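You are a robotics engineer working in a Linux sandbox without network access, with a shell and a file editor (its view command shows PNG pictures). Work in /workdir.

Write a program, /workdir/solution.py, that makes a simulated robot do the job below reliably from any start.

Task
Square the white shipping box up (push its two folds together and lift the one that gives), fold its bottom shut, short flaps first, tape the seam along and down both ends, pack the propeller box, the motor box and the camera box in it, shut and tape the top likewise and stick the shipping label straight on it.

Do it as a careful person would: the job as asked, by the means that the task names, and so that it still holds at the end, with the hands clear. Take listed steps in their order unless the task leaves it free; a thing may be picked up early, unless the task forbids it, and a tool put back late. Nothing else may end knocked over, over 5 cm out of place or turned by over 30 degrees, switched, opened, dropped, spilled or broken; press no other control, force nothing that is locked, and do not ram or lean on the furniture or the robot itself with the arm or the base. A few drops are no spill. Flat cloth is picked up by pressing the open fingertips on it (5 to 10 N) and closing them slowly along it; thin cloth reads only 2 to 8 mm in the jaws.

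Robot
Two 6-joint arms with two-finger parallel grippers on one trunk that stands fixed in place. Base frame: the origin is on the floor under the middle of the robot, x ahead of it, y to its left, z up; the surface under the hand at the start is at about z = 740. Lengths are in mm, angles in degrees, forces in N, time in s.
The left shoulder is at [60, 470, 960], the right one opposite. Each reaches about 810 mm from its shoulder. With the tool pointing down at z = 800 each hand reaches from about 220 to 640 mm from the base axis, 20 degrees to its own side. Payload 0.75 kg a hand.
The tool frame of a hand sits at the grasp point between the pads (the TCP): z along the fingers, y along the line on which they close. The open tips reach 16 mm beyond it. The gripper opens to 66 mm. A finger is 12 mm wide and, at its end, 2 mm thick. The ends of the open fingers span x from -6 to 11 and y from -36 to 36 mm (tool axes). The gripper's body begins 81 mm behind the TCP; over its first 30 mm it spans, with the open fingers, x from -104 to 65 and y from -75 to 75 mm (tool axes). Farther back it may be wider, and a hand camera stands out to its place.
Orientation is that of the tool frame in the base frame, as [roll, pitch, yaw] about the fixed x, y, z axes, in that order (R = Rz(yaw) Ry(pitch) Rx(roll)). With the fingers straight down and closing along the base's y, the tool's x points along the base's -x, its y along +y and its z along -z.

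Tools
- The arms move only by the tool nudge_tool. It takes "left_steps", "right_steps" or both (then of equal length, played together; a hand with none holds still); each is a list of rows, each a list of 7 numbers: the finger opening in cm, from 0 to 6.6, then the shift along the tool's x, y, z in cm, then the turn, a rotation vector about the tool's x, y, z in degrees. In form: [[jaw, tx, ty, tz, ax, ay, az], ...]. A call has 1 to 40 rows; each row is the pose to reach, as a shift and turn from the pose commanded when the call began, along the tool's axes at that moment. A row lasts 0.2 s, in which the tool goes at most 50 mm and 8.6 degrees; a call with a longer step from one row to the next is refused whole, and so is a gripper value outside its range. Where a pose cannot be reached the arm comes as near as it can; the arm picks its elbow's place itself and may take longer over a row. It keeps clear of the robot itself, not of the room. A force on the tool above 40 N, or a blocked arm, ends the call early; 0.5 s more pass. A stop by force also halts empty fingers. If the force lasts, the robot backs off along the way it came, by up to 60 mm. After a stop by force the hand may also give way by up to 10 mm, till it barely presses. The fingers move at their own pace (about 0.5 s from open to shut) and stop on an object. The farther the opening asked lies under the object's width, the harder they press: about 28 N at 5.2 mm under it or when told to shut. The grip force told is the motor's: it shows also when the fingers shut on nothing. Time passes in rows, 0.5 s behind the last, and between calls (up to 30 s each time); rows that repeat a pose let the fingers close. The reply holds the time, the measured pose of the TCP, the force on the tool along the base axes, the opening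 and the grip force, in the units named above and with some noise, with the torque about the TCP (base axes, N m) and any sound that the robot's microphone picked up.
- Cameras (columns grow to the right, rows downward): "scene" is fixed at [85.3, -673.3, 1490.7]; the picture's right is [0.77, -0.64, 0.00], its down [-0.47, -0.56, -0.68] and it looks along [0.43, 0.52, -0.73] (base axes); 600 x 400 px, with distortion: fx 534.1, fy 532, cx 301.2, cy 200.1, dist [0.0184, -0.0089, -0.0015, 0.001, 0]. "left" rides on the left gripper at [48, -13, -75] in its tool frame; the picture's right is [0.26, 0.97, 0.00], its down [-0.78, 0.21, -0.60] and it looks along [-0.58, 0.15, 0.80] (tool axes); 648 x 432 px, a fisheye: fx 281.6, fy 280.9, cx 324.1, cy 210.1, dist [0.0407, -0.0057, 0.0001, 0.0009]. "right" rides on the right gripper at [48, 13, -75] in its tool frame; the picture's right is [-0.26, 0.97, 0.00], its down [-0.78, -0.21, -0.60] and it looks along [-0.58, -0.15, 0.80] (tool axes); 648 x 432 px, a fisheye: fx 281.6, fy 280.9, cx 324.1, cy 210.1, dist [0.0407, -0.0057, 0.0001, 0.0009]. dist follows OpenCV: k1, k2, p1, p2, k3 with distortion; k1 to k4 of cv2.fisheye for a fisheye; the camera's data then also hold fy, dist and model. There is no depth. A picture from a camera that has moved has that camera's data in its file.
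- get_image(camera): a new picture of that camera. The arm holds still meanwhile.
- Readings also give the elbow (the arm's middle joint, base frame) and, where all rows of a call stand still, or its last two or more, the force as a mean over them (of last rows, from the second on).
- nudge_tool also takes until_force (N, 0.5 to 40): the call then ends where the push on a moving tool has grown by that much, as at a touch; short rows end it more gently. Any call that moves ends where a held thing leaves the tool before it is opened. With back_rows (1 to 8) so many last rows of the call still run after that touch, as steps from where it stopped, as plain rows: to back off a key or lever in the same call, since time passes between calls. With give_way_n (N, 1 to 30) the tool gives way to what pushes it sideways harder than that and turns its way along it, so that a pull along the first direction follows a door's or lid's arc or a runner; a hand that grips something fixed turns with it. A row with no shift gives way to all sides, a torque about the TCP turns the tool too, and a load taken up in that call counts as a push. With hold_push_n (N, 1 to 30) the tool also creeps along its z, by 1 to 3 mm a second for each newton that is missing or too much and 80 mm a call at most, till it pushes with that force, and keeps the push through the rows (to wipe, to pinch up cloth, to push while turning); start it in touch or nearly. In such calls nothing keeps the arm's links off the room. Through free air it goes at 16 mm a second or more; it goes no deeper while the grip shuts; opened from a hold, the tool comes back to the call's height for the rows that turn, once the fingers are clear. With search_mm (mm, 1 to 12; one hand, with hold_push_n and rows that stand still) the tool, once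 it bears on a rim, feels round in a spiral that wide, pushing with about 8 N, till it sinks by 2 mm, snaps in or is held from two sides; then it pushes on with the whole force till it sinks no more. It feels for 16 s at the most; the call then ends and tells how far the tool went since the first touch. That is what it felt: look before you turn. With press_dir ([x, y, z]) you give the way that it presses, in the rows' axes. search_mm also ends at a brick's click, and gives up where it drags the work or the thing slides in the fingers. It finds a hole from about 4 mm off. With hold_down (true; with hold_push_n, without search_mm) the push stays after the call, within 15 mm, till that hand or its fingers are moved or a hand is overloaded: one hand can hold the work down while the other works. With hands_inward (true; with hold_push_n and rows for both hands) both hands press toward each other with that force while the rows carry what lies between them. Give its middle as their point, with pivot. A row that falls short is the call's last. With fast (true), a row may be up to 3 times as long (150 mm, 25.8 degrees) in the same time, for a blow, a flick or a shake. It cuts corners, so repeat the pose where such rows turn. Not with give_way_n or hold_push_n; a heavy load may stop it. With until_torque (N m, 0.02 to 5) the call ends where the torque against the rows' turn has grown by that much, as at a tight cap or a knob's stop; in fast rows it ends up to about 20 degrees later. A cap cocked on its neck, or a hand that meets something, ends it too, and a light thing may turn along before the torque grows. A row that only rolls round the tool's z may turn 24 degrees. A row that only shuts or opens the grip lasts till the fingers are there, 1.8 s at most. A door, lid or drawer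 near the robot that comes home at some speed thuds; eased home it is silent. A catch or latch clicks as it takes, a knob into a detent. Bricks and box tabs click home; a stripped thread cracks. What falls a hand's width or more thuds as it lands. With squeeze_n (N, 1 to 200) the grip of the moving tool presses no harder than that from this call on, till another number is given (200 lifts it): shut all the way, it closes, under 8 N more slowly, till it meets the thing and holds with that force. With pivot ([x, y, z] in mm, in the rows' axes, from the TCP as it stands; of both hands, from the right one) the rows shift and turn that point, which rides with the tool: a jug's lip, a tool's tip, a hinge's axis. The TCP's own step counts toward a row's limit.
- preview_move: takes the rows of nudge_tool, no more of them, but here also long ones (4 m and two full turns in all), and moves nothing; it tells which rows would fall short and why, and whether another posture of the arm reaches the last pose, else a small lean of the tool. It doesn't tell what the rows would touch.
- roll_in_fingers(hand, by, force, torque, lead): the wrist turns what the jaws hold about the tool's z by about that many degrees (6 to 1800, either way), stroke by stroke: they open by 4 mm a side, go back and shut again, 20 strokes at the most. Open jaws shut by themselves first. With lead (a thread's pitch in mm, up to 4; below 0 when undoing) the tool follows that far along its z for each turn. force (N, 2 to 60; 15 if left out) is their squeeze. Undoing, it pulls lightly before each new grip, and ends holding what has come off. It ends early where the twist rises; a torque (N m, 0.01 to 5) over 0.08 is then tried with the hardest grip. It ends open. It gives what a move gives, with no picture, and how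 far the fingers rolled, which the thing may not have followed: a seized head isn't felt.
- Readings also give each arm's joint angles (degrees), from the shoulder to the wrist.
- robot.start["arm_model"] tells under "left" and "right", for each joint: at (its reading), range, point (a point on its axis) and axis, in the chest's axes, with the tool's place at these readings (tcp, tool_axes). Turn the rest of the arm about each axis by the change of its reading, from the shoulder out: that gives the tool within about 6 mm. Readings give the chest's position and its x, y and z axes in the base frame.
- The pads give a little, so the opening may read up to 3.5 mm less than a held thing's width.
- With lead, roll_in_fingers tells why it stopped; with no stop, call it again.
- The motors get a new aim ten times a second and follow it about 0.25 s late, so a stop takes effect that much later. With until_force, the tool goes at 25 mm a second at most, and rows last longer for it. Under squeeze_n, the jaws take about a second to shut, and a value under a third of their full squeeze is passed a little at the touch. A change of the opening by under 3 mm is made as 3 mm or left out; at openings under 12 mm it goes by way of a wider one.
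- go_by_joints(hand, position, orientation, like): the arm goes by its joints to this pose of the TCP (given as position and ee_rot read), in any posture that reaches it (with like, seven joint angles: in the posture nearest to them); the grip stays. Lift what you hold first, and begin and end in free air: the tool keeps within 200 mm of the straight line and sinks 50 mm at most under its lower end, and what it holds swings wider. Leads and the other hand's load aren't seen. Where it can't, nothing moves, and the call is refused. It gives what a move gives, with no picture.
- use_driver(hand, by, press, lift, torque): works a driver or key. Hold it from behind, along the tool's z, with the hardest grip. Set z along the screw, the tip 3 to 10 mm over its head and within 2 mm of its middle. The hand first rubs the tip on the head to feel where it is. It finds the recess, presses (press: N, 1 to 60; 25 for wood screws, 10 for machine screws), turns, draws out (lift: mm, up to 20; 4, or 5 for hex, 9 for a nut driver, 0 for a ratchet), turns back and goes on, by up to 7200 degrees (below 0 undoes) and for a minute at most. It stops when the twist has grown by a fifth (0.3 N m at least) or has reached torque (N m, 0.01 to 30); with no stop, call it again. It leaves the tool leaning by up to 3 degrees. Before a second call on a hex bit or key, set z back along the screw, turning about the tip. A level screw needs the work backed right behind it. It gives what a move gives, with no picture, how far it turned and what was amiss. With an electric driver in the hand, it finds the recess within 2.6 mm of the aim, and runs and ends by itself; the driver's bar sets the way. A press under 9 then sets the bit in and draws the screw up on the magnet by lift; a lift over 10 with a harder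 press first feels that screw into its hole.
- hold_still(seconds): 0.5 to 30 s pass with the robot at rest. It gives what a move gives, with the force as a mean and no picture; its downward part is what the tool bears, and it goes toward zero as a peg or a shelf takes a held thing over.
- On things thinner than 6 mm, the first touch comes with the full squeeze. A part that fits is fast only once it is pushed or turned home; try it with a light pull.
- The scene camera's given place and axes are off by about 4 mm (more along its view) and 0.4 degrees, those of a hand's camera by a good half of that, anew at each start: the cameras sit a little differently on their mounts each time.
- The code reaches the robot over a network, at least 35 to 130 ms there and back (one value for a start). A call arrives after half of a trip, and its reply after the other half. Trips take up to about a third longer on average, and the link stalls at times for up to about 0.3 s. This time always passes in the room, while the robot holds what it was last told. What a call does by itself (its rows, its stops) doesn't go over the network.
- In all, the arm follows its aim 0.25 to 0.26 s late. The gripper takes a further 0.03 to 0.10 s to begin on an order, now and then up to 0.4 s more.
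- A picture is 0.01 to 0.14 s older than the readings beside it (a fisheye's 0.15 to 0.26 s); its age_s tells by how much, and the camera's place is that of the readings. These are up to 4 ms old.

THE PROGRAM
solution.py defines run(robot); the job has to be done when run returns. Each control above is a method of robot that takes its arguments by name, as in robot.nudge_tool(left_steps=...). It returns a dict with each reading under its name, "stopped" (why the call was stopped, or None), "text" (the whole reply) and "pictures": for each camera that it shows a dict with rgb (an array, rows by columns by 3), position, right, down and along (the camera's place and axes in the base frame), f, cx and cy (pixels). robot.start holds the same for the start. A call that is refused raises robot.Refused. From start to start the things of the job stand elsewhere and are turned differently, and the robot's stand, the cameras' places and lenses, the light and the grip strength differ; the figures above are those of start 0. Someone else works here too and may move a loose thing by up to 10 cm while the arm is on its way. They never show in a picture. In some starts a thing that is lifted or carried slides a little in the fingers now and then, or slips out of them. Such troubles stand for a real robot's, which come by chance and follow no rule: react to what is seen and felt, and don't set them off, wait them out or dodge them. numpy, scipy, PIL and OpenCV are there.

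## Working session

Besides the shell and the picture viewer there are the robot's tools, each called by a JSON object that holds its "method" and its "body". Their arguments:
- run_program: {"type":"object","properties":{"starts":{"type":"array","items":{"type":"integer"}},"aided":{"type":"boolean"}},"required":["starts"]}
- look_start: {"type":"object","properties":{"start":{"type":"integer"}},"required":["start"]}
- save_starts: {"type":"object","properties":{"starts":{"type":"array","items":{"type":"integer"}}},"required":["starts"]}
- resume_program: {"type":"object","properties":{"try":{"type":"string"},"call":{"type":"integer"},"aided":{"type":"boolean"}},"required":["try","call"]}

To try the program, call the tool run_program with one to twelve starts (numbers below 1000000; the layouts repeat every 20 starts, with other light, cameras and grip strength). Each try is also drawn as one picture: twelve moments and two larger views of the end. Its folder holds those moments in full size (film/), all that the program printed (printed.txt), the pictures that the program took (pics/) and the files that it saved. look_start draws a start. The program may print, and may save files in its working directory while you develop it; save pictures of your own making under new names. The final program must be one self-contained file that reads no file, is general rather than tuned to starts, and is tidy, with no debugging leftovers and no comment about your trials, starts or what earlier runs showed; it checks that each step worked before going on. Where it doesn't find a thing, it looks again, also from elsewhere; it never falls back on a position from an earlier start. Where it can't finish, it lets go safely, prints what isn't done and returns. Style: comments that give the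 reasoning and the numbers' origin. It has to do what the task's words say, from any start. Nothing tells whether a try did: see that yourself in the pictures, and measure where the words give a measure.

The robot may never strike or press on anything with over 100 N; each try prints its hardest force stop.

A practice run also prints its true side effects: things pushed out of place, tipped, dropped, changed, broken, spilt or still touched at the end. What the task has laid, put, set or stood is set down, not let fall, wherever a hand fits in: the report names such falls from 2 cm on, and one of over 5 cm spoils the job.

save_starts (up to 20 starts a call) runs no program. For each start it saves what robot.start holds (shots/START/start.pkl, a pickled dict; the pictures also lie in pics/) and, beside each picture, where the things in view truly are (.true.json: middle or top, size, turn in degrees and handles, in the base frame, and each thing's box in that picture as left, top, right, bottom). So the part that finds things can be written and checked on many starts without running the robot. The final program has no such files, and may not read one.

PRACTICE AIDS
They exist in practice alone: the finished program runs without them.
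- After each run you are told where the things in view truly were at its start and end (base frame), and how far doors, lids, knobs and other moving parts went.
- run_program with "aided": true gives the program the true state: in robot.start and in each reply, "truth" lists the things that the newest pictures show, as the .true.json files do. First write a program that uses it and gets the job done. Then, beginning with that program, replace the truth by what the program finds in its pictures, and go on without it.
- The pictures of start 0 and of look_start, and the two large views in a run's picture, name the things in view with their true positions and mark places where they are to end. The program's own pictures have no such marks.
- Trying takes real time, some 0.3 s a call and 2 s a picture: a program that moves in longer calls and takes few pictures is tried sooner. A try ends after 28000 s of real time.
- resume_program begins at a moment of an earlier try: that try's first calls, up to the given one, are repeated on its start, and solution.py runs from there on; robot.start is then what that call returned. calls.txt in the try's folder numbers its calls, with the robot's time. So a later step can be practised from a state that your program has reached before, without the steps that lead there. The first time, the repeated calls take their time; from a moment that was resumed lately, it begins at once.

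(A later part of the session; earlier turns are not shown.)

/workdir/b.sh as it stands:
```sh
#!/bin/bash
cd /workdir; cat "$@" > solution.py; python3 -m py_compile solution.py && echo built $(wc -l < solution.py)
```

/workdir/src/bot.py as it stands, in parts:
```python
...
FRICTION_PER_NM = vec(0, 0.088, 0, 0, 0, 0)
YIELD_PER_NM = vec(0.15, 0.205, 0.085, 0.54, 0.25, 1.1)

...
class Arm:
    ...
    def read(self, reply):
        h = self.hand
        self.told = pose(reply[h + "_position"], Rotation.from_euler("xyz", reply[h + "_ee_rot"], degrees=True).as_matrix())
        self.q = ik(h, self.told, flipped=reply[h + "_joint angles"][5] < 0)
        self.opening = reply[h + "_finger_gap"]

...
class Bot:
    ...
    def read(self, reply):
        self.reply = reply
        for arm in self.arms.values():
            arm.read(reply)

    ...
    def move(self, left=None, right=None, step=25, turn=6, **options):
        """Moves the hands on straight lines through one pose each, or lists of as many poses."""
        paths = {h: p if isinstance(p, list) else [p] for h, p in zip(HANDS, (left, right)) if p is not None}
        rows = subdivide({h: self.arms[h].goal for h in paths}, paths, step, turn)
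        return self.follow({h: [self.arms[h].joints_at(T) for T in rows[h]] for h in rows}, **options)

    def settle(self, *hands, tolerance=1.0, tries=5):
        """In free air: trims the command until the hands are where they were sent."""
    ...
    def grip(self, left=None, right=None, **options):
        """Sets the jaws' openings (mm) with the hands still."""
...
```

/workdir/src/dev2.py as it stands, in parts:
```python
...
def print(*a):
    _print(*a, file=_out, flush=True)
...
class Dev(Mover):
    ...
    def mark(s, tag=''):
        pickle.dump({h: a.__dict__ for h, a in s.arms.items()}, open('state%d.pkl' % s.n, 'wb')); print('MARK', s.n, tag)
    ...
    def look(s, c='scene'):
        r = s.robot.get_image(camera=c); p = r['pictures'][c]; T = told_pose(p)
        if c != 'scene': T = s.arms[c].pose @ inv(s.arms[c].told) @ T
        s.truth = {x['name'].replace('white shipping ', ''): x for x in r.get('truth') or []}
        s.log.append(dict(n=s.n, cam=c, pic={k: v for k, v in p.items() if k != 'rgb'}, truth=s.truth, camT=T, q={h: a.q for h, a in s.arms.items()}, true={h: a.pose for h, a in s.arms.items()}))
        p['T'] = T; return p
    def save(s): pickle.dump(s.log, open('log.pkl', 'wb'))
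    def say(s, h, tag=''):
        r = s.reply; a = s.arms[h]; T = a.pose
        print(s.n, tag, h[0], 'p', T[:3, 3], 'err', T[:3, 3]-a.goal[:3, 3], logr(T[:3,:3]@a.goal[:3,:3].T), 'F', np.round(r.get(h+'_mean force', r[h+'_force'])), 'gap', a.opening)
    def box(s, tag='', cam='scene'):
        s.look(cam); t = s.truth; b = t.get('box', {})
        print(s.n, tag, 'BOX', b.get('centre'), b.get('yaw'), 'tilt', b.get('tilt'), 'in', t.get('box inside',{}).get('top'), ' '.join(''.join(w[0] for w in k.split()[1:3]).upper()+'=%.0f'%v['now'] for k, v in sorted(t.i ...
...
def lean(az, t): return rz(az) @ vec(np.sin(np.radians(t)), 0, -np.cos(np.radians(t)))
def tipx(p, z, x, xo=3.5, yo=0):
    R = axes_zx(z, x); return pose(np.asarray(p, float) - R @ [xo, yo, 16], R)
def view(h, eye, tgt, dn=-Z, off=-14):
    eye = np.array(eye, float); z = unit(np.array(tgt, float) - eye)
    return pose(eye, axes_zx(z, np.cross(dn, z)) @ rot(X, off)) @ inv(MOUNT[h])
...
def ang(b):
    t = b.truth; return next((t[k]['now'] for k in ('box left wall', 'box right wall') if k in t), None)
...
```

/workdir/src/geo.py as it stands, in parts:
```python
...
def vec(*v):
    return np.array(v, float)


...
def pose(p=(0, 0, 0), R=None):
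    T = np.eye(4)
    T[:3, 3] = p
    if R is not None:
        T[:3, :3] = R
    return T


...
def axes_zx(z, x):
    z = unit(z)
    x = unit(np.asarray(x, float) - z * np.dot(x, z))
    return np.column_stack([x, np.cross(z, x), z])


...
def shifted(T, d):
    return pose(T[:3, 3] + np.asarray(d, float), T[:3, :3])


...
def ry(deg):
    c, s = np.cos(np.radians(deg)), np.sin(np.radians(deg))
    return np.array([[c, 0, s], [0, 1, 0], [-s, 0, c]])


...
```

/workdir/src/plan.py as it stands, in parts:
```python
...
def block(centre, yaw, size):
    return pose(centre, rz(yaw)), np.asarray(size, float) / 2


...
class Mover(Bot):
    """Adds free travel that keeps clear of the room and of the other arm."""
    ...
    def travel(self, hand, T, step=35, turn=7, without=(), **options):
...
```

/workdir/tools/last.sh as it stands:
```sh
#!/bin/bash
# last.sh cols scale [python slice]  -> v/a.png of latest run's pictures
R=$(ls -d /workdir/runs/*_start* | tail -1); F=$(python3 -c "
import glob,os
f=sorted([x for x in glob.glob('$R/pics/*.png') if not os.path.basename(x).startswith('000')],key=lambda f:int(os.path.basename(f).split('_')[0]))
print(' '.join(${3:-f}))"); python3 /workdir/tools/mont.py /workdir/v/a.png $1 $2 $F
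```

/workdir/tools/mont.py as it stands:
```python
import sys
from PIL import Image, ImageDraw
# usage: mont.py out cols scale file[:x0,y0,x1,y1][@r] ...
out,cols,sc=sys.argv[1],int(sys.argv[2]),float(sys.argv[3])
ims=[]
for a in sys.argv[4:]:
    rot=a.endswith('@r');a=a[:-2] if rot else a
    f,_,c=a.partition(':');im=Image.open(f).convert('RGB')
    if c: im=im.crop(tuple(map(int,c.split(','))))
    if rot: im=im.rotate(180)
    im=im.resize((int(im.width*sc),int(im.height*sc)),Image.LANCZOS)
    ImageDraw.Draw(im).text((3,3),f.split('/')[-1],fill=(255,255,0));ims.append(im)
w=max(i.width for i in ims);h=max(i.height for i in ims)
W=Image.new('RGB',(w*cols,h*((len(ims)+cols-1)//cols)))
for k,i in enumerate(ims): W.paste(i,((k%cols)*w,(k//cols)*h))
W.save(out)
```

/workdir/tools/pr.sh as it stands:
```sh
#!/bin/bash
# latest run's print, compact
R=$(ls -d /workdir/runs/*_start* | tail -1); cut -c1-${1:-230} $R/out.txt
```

```bash
cd /workdir; tools/pr.sh 150
```

```text
46 x 14 0 x 14 0 | 742 742 d370 F-12 A2.0 | 742 760 d370 F-15 A2.0 | 743 800 d369 F-14 A2.0 
59 x 21 0 x 14 0 | 746 742 d370 F-14 A2.0 | 744 762 d369 F-14 A2.0 | 745 800 d369 F-14 A2.0 
72 x 28 0 x 14 0 | 745 742 d370 F-12 A2.0 | 745 763 d369 F-13 A2.0 | 745 801 d369 F-13 A2.0 
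84 x 14 0 x 21 0 | 743 744 d370 F-13 A2.0 | 743 761 d369 F-16 A2.0 | 744 800 d369 F-13 A2.0 
97 x 21 0 x 21 0 | 745 744 d369 F-15 A2.0 | 744 761 d369 F-13 A2.0 | 744 802 d369 F-12 A2.0 
109 x 28 0 x 21 0 | 749 744 d365 F-13 A2.0 | 749 763 d365 F-12 A2.0 | 749 802 d364 F-13 A2.0 
119 x 14 0 x 28 0 | 743 745 d370 F-15 A2.0 | 743 760 d369 F-16 A7.2 
130 x 21 0 x 28 0 | 744 745 d370 F-13 A2.0 | 744 763 d369 F-16 A8.1 
142 x 28 0 x 28 0 | 746 745 d370 F-17 A2.0 | 749 763 d364 F-15 A2.1 | 749 803 d363 F-11 A2.1 
156 w 30 0 x 14 0 | 741 742 d369 F-12 A2.0 | 748 761 d369 F-14 A2.0 | 745 799 d368 F-13 A2.0 
169 w 30 0 x 21 0 | 742 744 d369 F-12 A2.0 | 741 761 d368 F-14 A2.0 | 743 801 d368 F-13 A2.0 
179 w 30 0 x 28 0 | 743 745 d369 F-14 A2.0 | 742 765 d368 F-15 A8.2 
191 w 38 0 x 14 0 | 743 743 d369 F-14 A2.0 | 742 762 d369 F-12 A2.0 | 742 800 d368 F-12 A2.0 
204 w 38 0 x 21 0 | 743 744 d369 F-13 A2.0 | 744 762 d369 F-15 A2.0 | 742 802 d368 F-12 A2.0 
214 w 38 0 x 28 0 | 745 745 d369 F-15 A2.1 | 743 764 d369 F-14 A7.8 
```

```bash
cd /workdir
sed -i 's/YIELD_PER_NM = vec(0.15,/YIELD_PER_NM = vec(0.3,/' src/bot.py
cat > src/e13.py <<'E'
def run(robot):
    b = Dev(robot, state=('022_start10', 33)); b.right.jaw = 66
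    sn = lambda t: 11*np.sin(np.radians(t))
    L = lambda y, dz, t: tipx([383, y, 740+dz], lean(-90, t), Y, 9)
    Rr = lambda y, z, t=28: tipx([383, y, z], lean(90, t), -Y, -2)
    yl = -70; yr = -440
    b.travel('right', Rr(yr-14, 790)); b.travel('left', L(yl+24, 45, 17))
    b.move(left=L(yl+22, 5, 17), right=Rr(yr-12, 750), step=10); b.settle('left', 'right', tolerance=1.5, tries=2)
    b.move(left=[L(yl+22, -1, 17), L(yl+10.5, -1, 17)], right=[Rr(yr-12, 744), Rr(yr, 744)], step=3, keep_trim=True)
    P = {'left': -16*Y, 'right': 16*Y}
    b.move(left=[L(yl+10.5, -1, 17)]*3, right=[Rr(yr, 744)]*3, keep_trim=True, push=P); b.say('left'); b.say('right')
    def arc(th):
        r = np.interp(th, [0, 30, 60], [150, 148, 140]); a = np.radians(th)
        return Rr(yl-220 - r*np.cos(a) - 3.5*np.sin(a), 744 + r*np.sin(a))
    def left(th):
        t = np.interp(th, [20, 70], [17, 45]); return L(yl+11*np.cos(np.radians(t)) + 3*np.sin(np.radians(th)), -1, t)
    def sweep(a, c, **kw):
        th = np.linspace(a, c, int(abs(c-a)/4)+2)[1:]; b.move(left=[left(max(t, top)) for t in th], right=[arc(t) for t in th], keep_trim=True, **kw)
    top = 0
    sweep(0, 10, push=P); b.box('10'); sweep(10, 40); b.box('40'); sweep(40, 80); b.box('80'); top = 80
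    sweep(80, 10); b.box('rest'); sweep(10, 80); b.box('80'); b.robot.hold_still(seconds=30); b.robot.hold_still(seconds=30); b.box('80'); sweep(80, 10); b.box('rest'); b.robot.hold_still(seconds=30); b.box('rest')
    sweep(10, 92); b.box('92'); sweep(92, 10); b.box('rest'); sweep(10, 104); b.box('104'); b.say('left'); b.say('right'); sweep(104, 10); b.box('rest'); b.mark()
    b.save()
E
./b.sh src/geo.py src/bot.py src/plan.py src/dev2.py src/e13.py; python3 tools/dry.py
```

```text
built 549

left [ -57.   17.   45.  -62.   31. -110.] [-31.  64. 104.   5.  61.  96.]
right [ -16.    5.   98.    2.   42. -141.] [ 30.  28. 126.  43.  77.  24.]
```

{"method": "resume_program", "body": {"try": "022_start10", "call": 33, "aided": true}}

```text
start 10: the program ran to its end; ended at 204 s after 31 calls; force stops 0; side effects: none; picture: runs/025_start10/film.png
truly, at the start (base frame, mm): white shipping box middle [383.0, -180.0, 742.0], turned -90.0 degrees; propeller box middle [393.0, 55.0, 755.0], turned -88.0 degrees; white shipping box inside top [338.0, -180.0, 818.0], turned -90.0 degrees; motor box middle [300.0, 5.0, 760.0], turned -86.0 degrees; camera box middle [284.0, 125.0, 757.0], turned -41.0 degrees; shipping label middle [515.0, 85.0, 815.0], turned -90.0 degrees; white shipping box back wall middle [383.0, -330.0, 751.0], turned to 178.0 degrees (shut 90.0, open 0.0); white shipping box back bottom flap middle [294.0, -330.0, 751.0], turned to 0.0 degrees (shut 90.0, open 0.0); white shipping box back top flap middle [472.0, -330.0, 751.0], turned to 0.0 degrees (shut 90.0, open 0.0); white shipping box left wall middle [383.0, -145.0, 748.0], turned to 2.0 degrees (shut 90.0, open 0.0); white shipping box front bottom flap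 middle [294.0, -180.0, 742.0], turned to 0.0 degrees (shut 90.0, open 0.0); white shipping box front top flap middle [472.0, -180.0, 742.0], turned to 0.0 degrees (shut 90.0, open 0.0); white shipping box left bottom flap middle [298.0, -145.0, 748.0], turned to 0.0 degrees (shut 90.0, open 0.0); white shipping box left top flap middle [468.0, -145.0, 748.0], turned to 0.0 degrees (shut 90.0, open 0.0); blue tape gun middle [419.0, -566.0, 769.0], turned 10.0 degrees; label feeder middle [541.0, 85.0, 777.0], turned -90.0 degrees
truly, at the end (base frame, mm): white shipping box middle [383.0, -180.0, 742.0], turned -91.0 degrees; propeller box middle [400.0, 288.0, 755.0], turned -90.0 degrees; white shipping box inside top [338.0, -179.0, 818.0], turned -91.0 degrees; motor box middle [270.0, 201.0, 760.0], turned -90.0 degrees; camera box middle [270.0, 289.0, 757.0], turned 0.0 degrees; shipping label middle [515.0, 85.0, 815.0], turned -90.0 degrees; white shipping box left wall middle [384.0, -130.0, 789.0], turned to 35.8 degrees (shut 90.0, open 0.0); white shipping box right wall middle [379.0, -352.0, 786.0], turned to 35.8 degrees (shut 90.0, open 0.0); white shipping box left bottom flap middle [299.0, -128.0, 789.0], turned to 0.0 degrees (shut 90.0, open 0.0); white shipping box left top flap middle [468.0, -131.0, 789.0], turned to 0.0 degrees (shut 90.0, open 0.0); white shipping box right top flap middle [464.0, -354.0, 786.0], turned to -0.0 degrees (shut 90.0, open 0.0); white shipping box right bottom flap middle [294.0, -350.0, 786.0], turned to -0.0 degrees (shut 90.0, open 0.0); blue tape gun middle [421.0, -575.0, 769.0], turned 7.0 degrees; white shipping box front bottom flap middle [294.0, -178.0, 742.0], turned to 0.1 degrees (shut 90.0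, open 0.0); white shipping box front top flap middle [471.0, -182.0, 742.0], turned to 0.4 degrees (shut 90.0, open 0.0); white shipping box back wall middle [380.0, -302.0, 833.0], turned to 144.2 degrees (shut 90.0, open 0.0)
truly, parts that move: white shipping box back wall turns from 90 (shut) to 0 (open) degrees: 178 at the start, 97.9 to 178 on the way, 144.2 at the end; white shipping box back bottom flap turns from 90 (shut) to 0 (open) degrees: 0 at the start, 0 to 0 on the way, 0 at the end; white shipping box back top flap turns from 90 (shut) to 0 (open) degrees: 0 at the start, 0 to 0 on the way, 0 at the end; white shipping box left wall turns from 90 (shut) to 0 (open) degrees: 2 at the start, 2 to 82.1 on the way, 35.8 at the end; white shipping box front bottom flap turns from 90 (shut) to 0 (open) degrees: 0 at the start, 0 to 0.1 on the way, 0.1 at the end; white shipping box front top flap turns from 90 (shut) to 0 (open) degrees: 0 at the start, 0 to 0.5 on the way, 0.4 at the end; white shipping box left bottom flap turns from 90 (shut) to 0 (open) degrees: 0 at the start, 0 to 0 on the way, 0 at the end; white shipping box left top flap turns from 90 (shut) to 0 (open) degrees: 0 at the start, 0 to 0 on the way, 0 at the end
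```

```bash
cd /workdir; tools/pr.sh 150; tools/last.sh 3 0.7 "[f[i] for i in (0,1,2,3,-2,-1)]"
```

```text
39  l p [383.9 -63.  757.4] err [0.9 0.4 0.4] [-0.  -0.1 -0.2] F [ 17. -12.  -5.] gap 65.9
39  r p [ 384.5 -449.1  757.8] err [1.5 0.2 0.6] [-0.2 -0.6  0.7] F [ -1. -12.  13.] gap 65.9
41 10 BOX None None tilt None in [335.0, -180.0, 818.0] BB=0 BT=0 BW=170 FB=0 FT=0 LB=0 LT=0 LW=10 RB=-0
43 40 BOX [385.0, -175.0, 747.0] -91.0 tilt 2 in [341.0, -172.0, 824.0] BB=0 BT=0 BW=148 FB=0 FT=0 LB=0 LT=0 LW=32 RB=-0
45 80 BOX [385.0, -174.0, 745.0] -91.0 tilt 2 in [340.0, -176.0, 821.0] BB=0 BT=0 BW=101 FB=0 FT=0 LB=0 LT=0 LW=79 RB=-0
47 rest BOX [385.0, -175.0, 744.0] -91.0 tilt 1 in [340.0, -175.0, 821.0] BB=0 BT=0 BW=154 FB=0 FT=0 LB=0 LT=0 LW=26 RB=-0
49 80 BOX [382.0, -179.0, 745.0] -90.0 tilt 2 in [337.0, -181.0, 822.0] BB=0 BT=0 BW=99 FB=0 FT=0 LB=0 LT=0 LW=81 RB=-0
52 80 BOX [383.0, -180.0, 745.0] -90.0 tilt 2 in [338.0, -182.0, 822.0] BB=0 BT=0 BW=98 FB=0 FT=0 LB=0 LT=0 LW=82 RB=-0
54 rest BOX [382.0, -178.0, 744.0] -90.0 tilt 1 in [337.0, -179.0, 821.0] BB=0 BT=0 BW=145 FB=0 FT=0 LB=0 LT=0 LW=35 RB=-0
56 rest BOX [382.0, -178.0, 747.0] -90.0 tilt 3 in [337.0, -182.0, 824.0] BB=0 BT=0 BW=145 FB=0 FT=0 LB=0 LT=0 LW=35 RB=-0
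58 92 BOX [380.0, -175.0, 785.0] -91.0 tilt 20 in [338.0, -148.0, 858.0] BB=0 BT=0 BW=118 FB=0 FT=0 LB=0 LT=0 LW=62 RB=-0
60 rest BOX [383.0, -180.0, 742.0] -90.0 tilt 0 in [338.0, -180.0, 818.0] BB=0 BT=0 BW=144 FB=0 FT=0 LB=0 LT=0 LW=36 RB=-0
62 104 BOX [384.0, -163.0, 803.0] -90.0 tilt 34 in [340.0, -120.0, 867.0] BB=0 BT=0 BW=132 FB=0 FT=0 LB=0 LT=0 LW=48 RB=-0 RT=-0
62  l p [385.1 -55.  759.5] err [ 2.1 -0.6  2.8] [-0.2 -0.3 -0.2] F [ 5. -3. -4.] gap 65.9
62  r p [ 383.6 -269.5  890.6] err [ 0.6 -0.7 -2.4] [-0.4 -0.1 -0.5] F [-9. -5.  0.] gap 65.9
64 rest BOX [383.0, -180.0, 742.0] -91.0 tilt 0 in [338.0, -179.0, 818.0] BB=0 BT=0 BW=144 FB=0 FT=0 LB=0 LT=0 LW=36 RB=-0
MARK 64 
```

View /workdir/v/a.png

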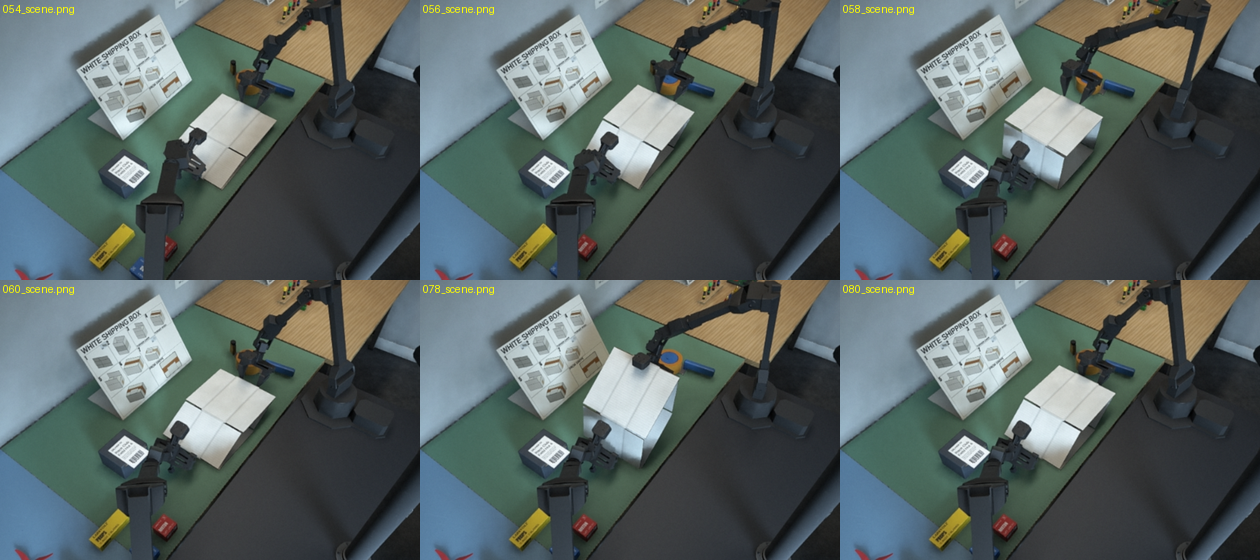

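```bash
cd /workdir
cat > src/e14.py <<'E'
def run(robot):
    b = Dev(robot, state=('025_start10', 64))
    b.move(left=shifted(b.left.goal, [0, 60, 80]), right=shifted(b.right.goal, [0, -20, 120])); b.things['box'] = [block([383, -241, 790], 0, [250, 345, 100])]
    b.travel('left', view('left', [330, 120, 900], [380, -240, 830]))
    def low(p, t, jaw=66):   # lower pad point 'depth' from its tip at p
        R = axes_zx(lean(0, t), Y); s = np.sign(R[2, 1]); return pose(np.asarray(p, float) - R @ [3.5, -s*jaw/2, 16], R)
    y = -241
    b.travel('right', low([240, y, 840], 45)); b.move(right=[low([250, y, 822], 45), low([268, y, 820], 45)], step=6); b.say('right'); b.box('under', 'left')
    for p in ([270, y, 840], [280, y, 865], [297, y, 890], [320, y, 915]):
        b.move(right=low(p, 45), step=6); b.box(p, 'left')
    b.mark(); b.save()
E
./b.sh src/geo.py src/bot.py src/plan.py src/dev2.py src/e14.py; V=1 python3 tools/dry.py
```

```text
built 537
68  r [  72.    5.  144.  -75.   43. -136.]
WARN 75 right [  61.   -8.  134.  -59.   45. -169.] [  61.   -8.  134.  -58.   45. -171.] [ 332. -244.  950.]
MARK 77 

left [ -51.   37.   80. -137.   32.    6.] [-45.  50. 113. -59.  90.  98.]
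right [ -16.   -8.  120.  -75.   43. -171.] [  78.   19.  145.   38.   67. -123.]
```

```bash
cd /workdir; sed -i 's/R = axes_zx(lean(0, t), Y)/R = axes_zx(lean(0, t), -Y)/' src/e14.py; ./b.sh src/geo.py src/bot.py src/plan.py src/dev2.py src/e14.py; python3 tools/dry.py
```

```text
built 537

left [ -51.   37.   80. -137.   32.    6.] [-45.  50. 113. -59.  90.  98.]
right [ -16.  -17.  120.  -74.   44. -133.] [ 83.  19. 144.  38.  67.  44.]
```

{"method": "resume_program", "body": {"try": "025_start10", "call": 64, "aided": true}}

```text
start 10: the program ran to its end; ended at 229 s after 13 calls; force stops 0; side effects: parcel back bottom is still touched; picture: runs/026_start10/film.png
truly, at the start (base frame, mm): white shipping box middle [383.0, -180.0, 742.0], turned -90.0 degrees; propeller box middle [393.0, 55.0, 755.0], turned -88.0 degrees; white shipping box inside top [338.0, -180.0, 818.0], turned -90.0 degrees; motor box middle [300.0, 5.0, 760.0], turned -86.0 degrees; camera box middle [284.0, 125.0, 757.0], turned -41.0 degrees; shipping label middle [515.0, 85.0, 815.0], turned -90.0 degrees; white shipping box back wall middle [383.0, -330.0, 751.0], turned to 178.0 degrees (shut 90.0, open 0.0); white shipping box back bottom flap middle [294.0, -330.0, 751.0], turned to 0.0 degrees (shut 90.0, open 0.0); white shipping box back top flap middle [472.0, -330.0, 751.0], turned to 0.0 degrees (shut 90.0, open 0.0); white shipping box left wall middle [383.0, -145.0, 748.0], turned to 2.0 degrees (shut 90.0, open 0.0); white shipping box front bottom flap middle [294.0, -180.0, 742.0], turned to 0.0 degrees (shut 90.0, open 0.0); white shipping box front top flap middle [472.0, -180.0, 742.0], turned to 0.0 degrees (shut 90.0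, open 0.0); white shipping box left bottom flap middle [298.0, -145.0, 748.0], turned to 0.0 degrees (shut 90.0, open 0.0); white shipping box left top flap middle [468.0, -145.0, 748.0], turned to 0.0 degrees (shut 90.0, open 0.0); blue tape gun middle [419.0, -566.0, 769.0], turned 10.0 degrees; label feeder middle [541.0, 85.0, 777.0], turned -90.0 degrees
truly, at the end (base frame, mm): white shipping box middle [395.0, -182.0, 785.0], turned -90.0 degrees; propeller box middle [400.0, 288.0, 755.0], turned -90.0 degrees; white shipping box inside top [381.0, -182.0, 873.0], turned -90.0 degrees; motor box middle [270.0, 201.0, 760.0], turned -90.0 degrees; camera box middle [270.0, 289.0, 757.0], turned 0.0 degrees; shipping label middle [515.0, 85.0, 815.0], turned -90.0 degrees; white shipping box back bottom flap middle [347.0, -298.0, 910.0], turned to -0.6 degrees (shut 90.0, open 0.0); white shipping box back wall middle [430.0, -298.0, 878.0], turned to 140.7 degrees (shut 90.0, open 0.0); white shipping box left bottom flap middle [334.0, -129.0, 863.0], turned to 0.0 degrees (shut 90.0, open 0.0); white shipping box right bottom flap middle [332.0, -351.0, 860.0], turned to -0.0 degrees (shut 90.0, open 0.0); white shipping box front bottom flap middle [312.0, -182.0, 817.0], turned to 0.1 degrees (shut 90.0, open 0.0); white shipping box left wall middle [414.0, -129.0, 833.0], turned to 39.3 degrees (shut 90.0, open 0.0); white shipping box right wall middle [411.0, -352.0, 830.0], turned to 39.3 degrees (shut 90.0, open 0.0); white shipping box back top flap middle [513.0, -299.0, 846.0], turned to 0.0 degrees (shut 90.0, open 0.0); label feeder middle [541.0, 85.0, 777.0], turned -90.0 degrees; white shipping box left top flap middle [493.0, -130.0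, 803.0], turned to 0.0 degrees (shut 90.0, open 0.0)
truly, parts that move: white shipping box back wall turns from 90 (shut) to 0 (open) degrees: 178 at the start, 97.9 to 178 on the way, 140.7 at the end; white shipping box back bottom flap turns from 90 (shut) to 0 (open) degrees: 0 at the start, -0.6 to 0 on the way, -0.6 at the end; white shipping box back top flap turns from 90 (shut) to 0 (open) degrees: 0 at the start, 0 to 0 on the way, 0 at the end; white shipping box left wall turns from 90 (shut) to 0 (open) degrees: 2 at the start, 2 to 82.1 on the way, 39.3 at the end; white shipping box front bottom flap turns from 90 (shut) to 0 (open) degrees: 0 at the start, 0 to 0.1 on the way, 0.1 at the end; white shipping box front top flap turns from 90 (shut) to 0 (open) degrees: 0 at the start, 0 to 0.9 on the way, 0.9 at the end; white shipping box left bottom flap turns from 90 (shut) to 0 (open) degrees: 0 at the start, 0 to 0 on the way, 0 at the end; white shipping box left top flap turns from 90 (shut) to 0 (open) degrees: 0 at the start, 0 to 0 on the way, 0 at the end
```

```bash
cd /workdir; tools/pr.sh 150; tools/last.sh 3 0.7 "f[-3:]"
```

```text
68  r p [ 280.1 -238.5  854.2] err [ 0.1 -1.  -0.5] [-0.1  0.2  0.1] F [-4. -7.  4.] gap 65.9
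69 under BOX [383.0, -180.0, 742.0] -91.0 tilt 0 in [339.0, -179.0, 819.0] BB=0 BT=0 BW=144 FB=0 FT=0 LB=0 LT=0 LW=36 RB=-0
71 [270, -241, 840] BOX [383.0, -181.0, 749.0] -91.0 tilt 3 in [343.0, -181.0, 828.0] BB=-0 BT=0 BW=143 FB=0 FT=0 LB=0 LT=0 LW=37 RB=-0
73 [280, -241, 865] BOX [383.0, -183.0, 759.0] -90.0 tilt 8 in [349.0, -183.0, 841.0] BB=-1 BT=0 BW=141 FB=0 FT=0 LB=0 LT=0 LW=39 RB=-0
75 [297, -241, 890] BOX [388.0, -182.0, 771.0] -90.0 tilt 14 in [363.0, -182.0, 857.0] BB=-1 BT=0 BW=141 FB=0 FT=1 LB=0 LT=0 LW=39 RB=-0
77 [320, -241, 915] BOX [395.0, -182.0, 785.0] -90.0 tilt 21 in [381.0, -182.0, 873.0] BB=-1 BT=0 BW=141 FB=0 FT=1 LB=0 LT=0 LW=39 RB=-0
MARK 77 
```

View /workdir/v/a.png

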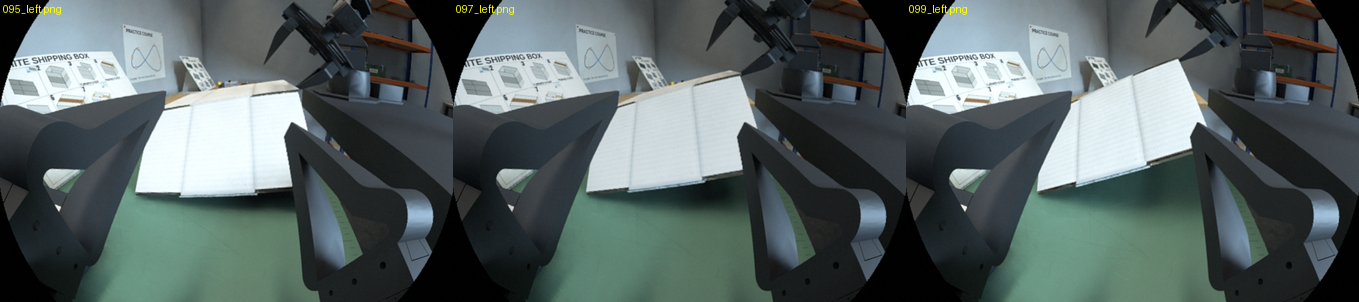

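```bash
cd /workdir; cat >> src/dev2.py <<'E'
def standing(b, cam='scene'):
    """centre, yaw of the long walls (direction B->A), corner angle of the box standing upside down"""
    b.look(cam); t = b.truth; th = ang(b)
    print(b.n, {k[4:]: v['centre'] for k, v in t.items() if k.endswith('wall') or k == 'box'}, t.get('box', {}).get('yaw'), t.get('box', {}).get('tilt'))
    return t
E
cat > src/e15.py <<'E'
def run(robot):
    b = Dev(robot, state=('025_start10', 64))
    b.move(left=shifted(b.left.goal, [0, 60, 80]), right=shifted(b.right.goal, [0, -20, 120])); b.things['box'] = [block([383, -241, 790], 0, [250, 345, 100])]
    b.travel('left', view('left', [300, 200, 980], [380, -200, 860]))
    def low(p, t, jaw=66, depth=35):   # lower pad point 'depth' from its tip at p
        R = axes_zx(lean(0, t), -Y); s = np.sign(R[2, 1]); return pose(np.asarray(p, float) - R @ [3.5, -s*jaw/2, 16-depth], R)
    y = -241
    edge = lambda be, xf=508.5, y=-241, h=91: vec(xf, y, 740) + ry(be) @ [-251, 0, h]
    b.travel('right', low(edge(0)+[-35, 0, 35], 45)); b.move(right=[low(edge(0)+[-4, 0, -2], 45)], step=6); b.box('under', 'left')
    b.move(right=[low(edge(be), 45+be/3) for be in range(2, 26, 3)], step=6); b.box('scooped', 'left')
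    G = lambda be, xf=508.5, y=-241: low(edge(be, xf, y, 93), 90-be, 0)
    b.right.jaw = 0; b.move(right=G(32), step=25, wait=3); b.say('right'); b.box('pinched', 'left')
    for s0 in (0, .5):
        b.move(right=[G(32+58*s, 508.5-175*s, -241+150*s) for s in np.linspace(s0, s0+.5, 6)[1:]], step=12); b.box('up', 'left')
    b.grip(right=40); b.move(right=shifted(b.right.goal, [0, 0, 60])); b.box('free', 'left'); standing(b, 'left'); b.mark(); b.save()
E
./b.sh src/geo.py src/bot.py src/plan.py src/dev2.py src/e15.py; python3 tools/dry.py
```

```text
built 546

left [ -51.   26.   80. -131.   32.    5.] [-37.  50. 137. -59.  86.  98.]
right [ -16.   -4.   36.  -83.   42. -133.] [ 77.  39. 143.  38. 104.  48.]
```

{"method": "resume_program", "body": {"try": "025_start10", "call": 64, "aided": true}}

```text
start 10: the program ran to its end; ended at 236 s after 17 calls; force stops 0; side effects: none; picture: runs/027_start10/film.png
truly, at the start (base frame, mm): white shipping box middle [383.0, -180.0, 742.0], turned -90.0 degrees; propeller box middle [393.0, 55.0, 755.0], turned -88.0 degrees; white shipping box inside top [338.0, -180.0, 818.0], turned -90.0 degrees; motor box middle [300.0, 5.0, 760.0], turned -86.0 degrees; camera box middle [284.0, 125.0, 757.0], turned -41.0 degrees; shipping label middle [515.0, 85.0, 815.0], turned -90.0 degrees; white shipping box back wall middle [383.0, -330.0, 751.0], turned to 178.0 degrees (shut 90.0, open 0.0); white shipping box back bottom flap middle [294.0, -330.0, 751.0], turned to 0.0 degrees (shut 90.0, open 0.0); white shipping box back top flap middle [472.0, -330.0, 751.0], turned to 0.0 degrees (shut 90.0, open 0.0); white shipping box left wall middle [383.0, -145.0, 748.0], turned to 2.0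 degrees (shut 90.0, open 0.0); white shipping box front bottom flap middle [294.0, -180.0, 742.0], turned to 0.0 degrees (shut 90.0, open 0.0); white shipping box front top flap middle [472.0, -180.0, 742.0], turned to 0.0 degrees (shut 90.0, open 0.0); white shipping box left bottom flap middle [298.0, -145.0, 748.0], turned to 0.0 degrees (shut 90.0, open 0.0); white shipping box left top flap middle [468.0, -145.0, 748.0], turned to 0.0 degrees (shut 90.0, open 0.0); blue tape gun middle [419.0, -566.0, 769.0], turned 10.0 degrees; label feeder middle [541.0, 85.0, 777.0], turned -90.0 degrees
truly, at the end (base frame, mm): white shipping box middle [333.0, -34.0, 742.0], turned -88.0 degrees; propeller box middle [400.0, 288.0, 755.0], turned -90.0 degrees; white shipping box inside top [288.0, -36.0, 818.0], turned -88.0 degrees; motor box middle [270.0, 201.0, 760.0], turned -90.0 degrees; camera box middle [270.0, 289.0, 757.0], turned 0.0 degrees; shipping label middle [515.0, 85.0, 815.0], turned -90.0 degrees; white shipping box left wall middle [332.0, 2.0, 757.0], turned to 8.9 degrees (shut 90.0, open 0.0); white shipping box left bottom flap middle [247.0, -1.0, 757.0], turned to 0.2 degrees (shut 90.0, open 0.0); white shipping box left top flap middle [417.0, 5.0, 757.0], turned to -0.4 degrees (shut 90.0, open 0.0); white shipping box front bottom flap middle [244.0, -37.0, 742.0], turned to 0.5 degrees (shut 90.0, open 0.0); white shipping box front top flap middle [422.0, -32.0, 742.0], turned to 0.7 degrees (shut 90.0, open 0.0); white shipping box back top flap middle [426.0, -180.0, 769.0], turned to -0.0 degrees (shut 90.0, open 0.0); label feeder middle [541.0, 85.0, 777.0], turned -90.0 degrees; white shipping box back wall middle [337.0, -182.0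, 769.0], turned to 171.1 degrees (shut 90.0, open 0.0); white shipping box back bottom flap middle [248.0, -185.0, 769.0], turned to -0.3 degrees (shut 90.0, open 0.0); white shipping box right bottom flap middle [253.0, -221.0, 754.0], turned to 0.3 degrees (shut 90.0, open 0.0)
truly, parts that move: white shipping box back wall turns from 90 (shut) to 0 (open) degrees: 178 at the start, 143.3 to 178 on the way, 171.1 at the end; white shipping box back bottom flap turns from 90 (shut) to 0 (open) degrees: 0 at the start, -11.4 to 0.1 on the way, -0.3 at the end; white shipping box back top flap turns from 90 (shut) to 0 (open) degrees: 0 at the start, 0 to 0 on the way, -0 at the end; white shipping box left wall turns from 90 (shut) to 0 (open) degrees: 2 at the start, 2 to 36.7 on the way, 8.9 at the end; white shipping box front bottom flap turns from 90 (shut) to 0 (open) degrees: 0 at the start, 0 to 0.5 on the way, 0.5 at the end; white shipping box front top flap turns from 90 (shut) to 0 (open) degrees: 0 at the start, 0 to 4.3 on the way, 0.7 at the end; white shipping box left bottom flap turns from 90 (shut) to 0 (open) degrees: 0 at the start, 0 to 0.2 on the way, 0.2 at the end; white shipping box left top flap turns from 90 (shut) to 0 (open) degrees: 0 at the start, -0.4 to 0 on the way, -0.4 at the end
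```

```bash
cd /workdir; tools/pr.sh 250; tools/last.sh 3 0.7 "f[-7:-1]"
```

```text
69 under BOX [400.0, -178.0, 742.0] -93.0 tilt 0 in [355.0, -175.0, 818.0] BB=0 BT=0 BW=151 FB=0 FT=0 LB=0 LW=29 RB=-0 RT=-0 RW=29
71 scooped BOX [419.0, -183.0, 781.0] -91.0 tilt 19 in [401.0, -183.0, 868.0] BB=0 BT=0 BW=143 FB=0 LB=0 LT=0 LW=37 RB=-0 RT=-0 RW=37
72  r p [ 361.  -237.5  943.3] err [-0.1 -0.   1.5] [-0.   0.2  0.1] F [0. 2. 5.] gap 2.5
73 pinched BOX [430.0, -182.0, 798.0] -91.0 tilt 28 in [427.0, -182.0, 887.0] BB=-3 BT=0 BW=144 FB=0 FT=2 LB=0 LT=-0 LW=36 RB=-0 RW=36
75 up BOX [408.0, -93.0, 842.0] -92.0 tilt 54 in [445.0, -95.0, 923.0] BB=-5 BT=0 BW=156 FB=0 FT=2 LB=0 LW=24 RB=-0 RT=-0 RW=24
77 up BOX [442.0, -7.0, 861.0] -92.0 tilt 75 in [505.0, -9.0, 924.0] BB=-11 BT=0 BW=178 FB=0 FT=4 LB=0 LW=2 RB=-0 RT=-0 RW=2
call 79 STOP  ['heard: thud']
80 free BOX [333.0, -34.0, 742.0] -88.0 tilt 0 in [288.0, -36.0, 818.0] BT=-0 BW=171 FB=0 FT=1 LB=0 LT=-0 LW=9 RT=1 RW=9
81 {'': [333.0, -34.0, 742.0], 'left wall': [332.0, 2.0, 757.0], 'back wall': [337.0, -182.0, 769.0], 'right wall': [338.0, -219.0, 753.0]} -88.0 0
MARK 81 
```

View /workdir/v/a.png

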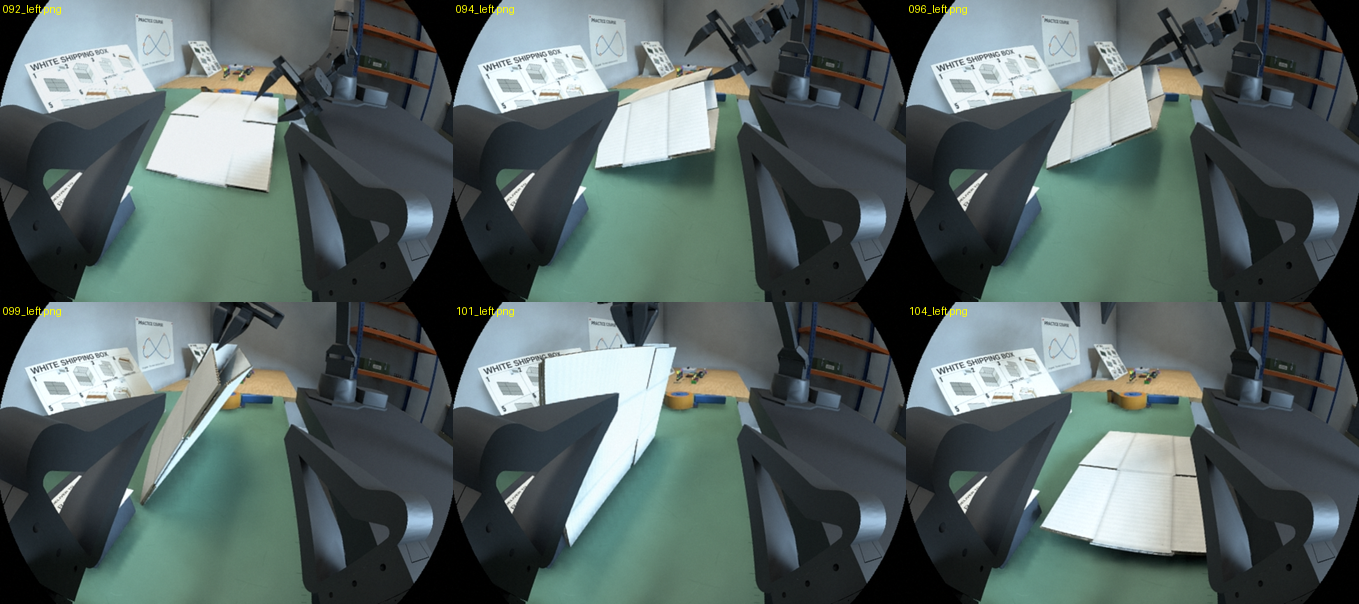

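```bash
cd /workdir
python3 - <<'E'
s=open('/workdir/src/e15.py').read()
a=s.index("    b.travel('right', low"); b=s.index("    b.grip(right=40)")
s=s[:a]+'''    b.travel('right', low(edge(0)+[-40, 0, 24], 45, depth=28)); b.move(right=[low(edge(0)+[-8, 0, -8], 45, depth=28)], step=6); b.box('under', 'left')
    b.move(right=[low(edge(be), 45+be/3, depth=28) for be in range(0, 26, 3)], step=6); b.box('scooped', 'left')
    G = lambda be, xf=508.5, y=-241, dz=0: shifted(low(edge(be, xf, y, 93), 90-be, 0, 28), dz*Z)
    b.right.jaw = 0; b.move(right=G(32), step=25, wait=3); b.say('right'); b.box('pinched', 'left')
    b.move(right=G(32, dz=25), step=8); b.box('air', 'left')
    b.move(right=[G(32+58*s, 508.5-203*s, -241+161*s, 25) for s in np.linspace(0, 1, 8)[1:]], step=12); b.box('up', 'left')
    b.move(right=G(90, 305.5, -80, -1), step=5); b.box('down', 'left')
'''+s[b:]
open('/workdir/src/e15.py','w').write(s)
E
./b.sh src/geo.py src/bot.py src/plan.py src/dev2.py src/e15.py; python3 tools/dry.py
```

```text
built 547

left [ -51.   26.   80. -131.   32.    5.] [-37.  50. 137. -59.  86.  98.]
right [ -16.   -9.   41.  -82.   42. -133.] [ 79.  36. 144.  38. 102.  49.]
```

{"method": "resume_program", "body": {"try": "025_start10", "call": 64, "aided": true}}

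```text
start 10: the program ran to its end; ended at 241 s after 19 calls; force stops 0; side effects: none; picture: runs/028_start10/film.png
truly, at the start (base frame, mm): white shipping box middle [383.0, -180.0, 742.0], turned -90.0 degrees; propeller box middle [393.0, 55.0, 755.0], turned -88.0 degrees; white shipping box inside top [338.0, -180.0, 818.0], turned -90.0 degrees; motor box middle [300.0, 5.0, 760.0], turned -86.0 degrees; camera box middle [284.0, 125.0, 757.0], turned -41.0 degrees; shipping label middle [515.0, 85.0, 815.0], turned -90.0 degrees; white shipping box back wall middle [383.0, -330.0, 751.0], turned to 178.0 degrees (shut 90.0, open 0.0); white shipping box back bottom flap middle [294.0, -330.0, 751.0], turned to 0.0 degrees (shut 90.0, open 0.0); white shipping box back top flap middle [472.0, -330.0, 751.0], turned to 0.0 degrees (shut 90.0, open 0.0); white shipping box left wall middle [383.0, -145.0, 748.0], turned to 2.0 degrees (shut 90.0, open 0.0); white shipping box front bottom flap middle [294.0, -180.0, 742.0], turned to 0.0 degrees (shut 90.0, open 0.0); white shipping box front top flap middle [472.0, -180.0, 742.0], turned to 0.0 degrees (shut 90.0, open 0.0); white shipping box left bottom flap middle [298.0, -145.0, 748.0], turned to 0.0 degrees (shut 90.0, open 0.0); white shipping box left top flap middle [468.0, -145.0, 748.0], turned to 0.0 degrees (shut 90.0, open 0.0); blue tape gun middle [419.0, -566.0, 769.0], turned 10.0 degrees; label feeder middle [541.0, 85.0, 777.0], turned -90.0 degrees
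truly, at the end (base frame, mm): white shipping box middle [286.0, -34.0, 866.0], turned -91.0 degrees; propeller box middle [400.0, 288.0, 755.0], turned -90.0 degrees; white shipping box inside top [363.0, -35.0, 911.0], turned -91.0 degrees; motor box middle [270.0, 201.0, 760.0], turned -90.0 degrees; camera box middle [270.0, 289.0, 757.0], turned 0.0 degrees; shipping label middle [515.0, 85.0, 815.0], turned -90.0 degrees; white shipping box left bottom flap middle [345.0, 25.0, 951.0], turned to 0.0 degrees (shut 90.0, open 0.0); white shipping box back bottom flap middle [397.0, -138.0, 955.0], turned to 0.4 degrees (shut 90.0, open 0.0); white shipping box left wall middle [345.0, 25.0, 866.0], turned to 47.0 degrees (shut 90.0, open 0.0); white shipping box front bottom flap middle [286.0, -34.0, 955.0], turned to 0.1 degrees (shut 90.0, open 0.0); white shipping box right bottom flap middle [338.0, -197.0, 951.0], turned to -0.0 degrees (shut 90.0, open 0.0); white shipping box back wall middle [397.0, -138.0, 866.0], turned to 133.0 degrees (shut 90.0, open 0.0); white shipping box left top flap middle [345.0, 25.0, 782.0], turned to 0.0 degrees (shut 90.0, open 0.0); white shipping box right wall middle [338.0, -197.0, 866.0], turned to 47.0 degrees (shut 90.0, open 0.0); white shipping box front top flap middle [287.0, -34.0, 778.0], turned to 1.4 degrees (shut 90.0, open 0.0); white shipping box back top flap middle [397.0, -138.0, 778.0], turned to 0.0 degrees (shut 90.0, open 0.0)
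truly, parts that move: white shipping box back wall turns from 90 (shut) to 0 (open) degrees: 178 at the start, 132.6 to 178 on the way, 133 at the end; white shipping box back bottom flap turns from 90 (shut) to 0 (open) degrees: 0 at the start, -1.1 to 0.4 on the way, 0.4 at the end; white shipping box back top flap turns from 90 (shut) to 0 (open) degrees: 0 at the start, 0 to 0 on the way, 0 at the end; white shipping box left wall turns from 90 (shut) to 0 (open) degrees: 2 at the start, 2 to 47.4 on the way, 47 at the end; white shipping box front bottom flap turns from 90 (shut) to 0 (open) degrees: 0 at the start, 0 to 0.1 on the way, 0.1 at the end; white shipping box front top flap turns from 90 (shut) to 0 (open) degrees: 0 at the start, 0 to 1.5 on the way, 1.4 at the end; white shipping box left bottom flap turns from 90 (shut) to 0 (open) degrees: 0 at the start, 0 to 0 on the way, 0 at the end; white shipping box left top flap turns from 90 (shut) to 0 (open) degrees: 0 at the start, 0 to 0 on the way, 0 at the end
```

```bash
cd /workdir; tools/pr.sh 250; tools/last.sh 3 0.6 "[f[i] for i in (-5,-4,-2)]"
```

```text
69 under BOX [383.0, -180.0, 742.0] -91.0 tilt 0 in [338.0, -179.0, 818.0] BB=0 BT=0 BW=144 FB=0 FT=0 LB=0 LT=0 LW=36 RB=-0 RW=36
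71 scooped BOX [396.0, -181.0, 789.0] -91.0 tilt 23 in [384.0, -181.0, 877.0] BB=-0 BT=0 BW=143 FB=0 LB=0 LT=0 LW=37 RB=-0 RT=-0 RW=37
72  r p [ 355.5 -238.4  945.6] err [ 0.4 -0.9  0. ] [-0.2 -0.4 -0.3] F [1. 1. 4.] gap 2.5
73 pinched BOX [409.0, -183.0, 804.0] -91.0 tilt 30 in [408.0, -184.0, 893.0] BB=-1 BT=0 BW=142 FB=0 FT=2 LB=0 LT=0 LW=38 RB=-0 RW=38
75 air BOX [394.0, -198.0, 811.0] -91.0 tilt 32 in [397.0, -199.0, 900.0] BB=-1 BT=0 BW=133 FB=0 FT=1 LB=0 LT=0 LW=47 RB=-0 RW=47
77 up BOX [285.0, -37.0, 886.0] -91.0 tilt 89 in [361.0, -38.0, 931.0] BB=-1 BT=0 BW=133 FB=0 FT=1 LB=0 LT=0 LW=47 RB=-0 RW=47
79 down BOX [286.0, -34.0, 866.0] -91.0 tilt 90 in [363.0, -35.0, 911.0] BB=0 BT=0 BW=133 FB=0 FT=1 LB=0 LT=0 LW=47 RB=-0 RW=47
82 free BOX [286.0, -34.0, 866.0] -91.0 tilt 90 in [363.0, -35.0, 911.0] BB=0 BT=0 BW=133 FB=0 FT=1 LB=0 LT=0 LW=47 RB=-0 RW=47
83 {'': [286.0, -34.0, 866.0], 'left wall': [345.0, 25.0, 866.0], 'back wall': [397.0, -138.0, 866.0], 'right wall': [338.0, -197.0, 866.0]} -91.0 90
MARK 83 
```

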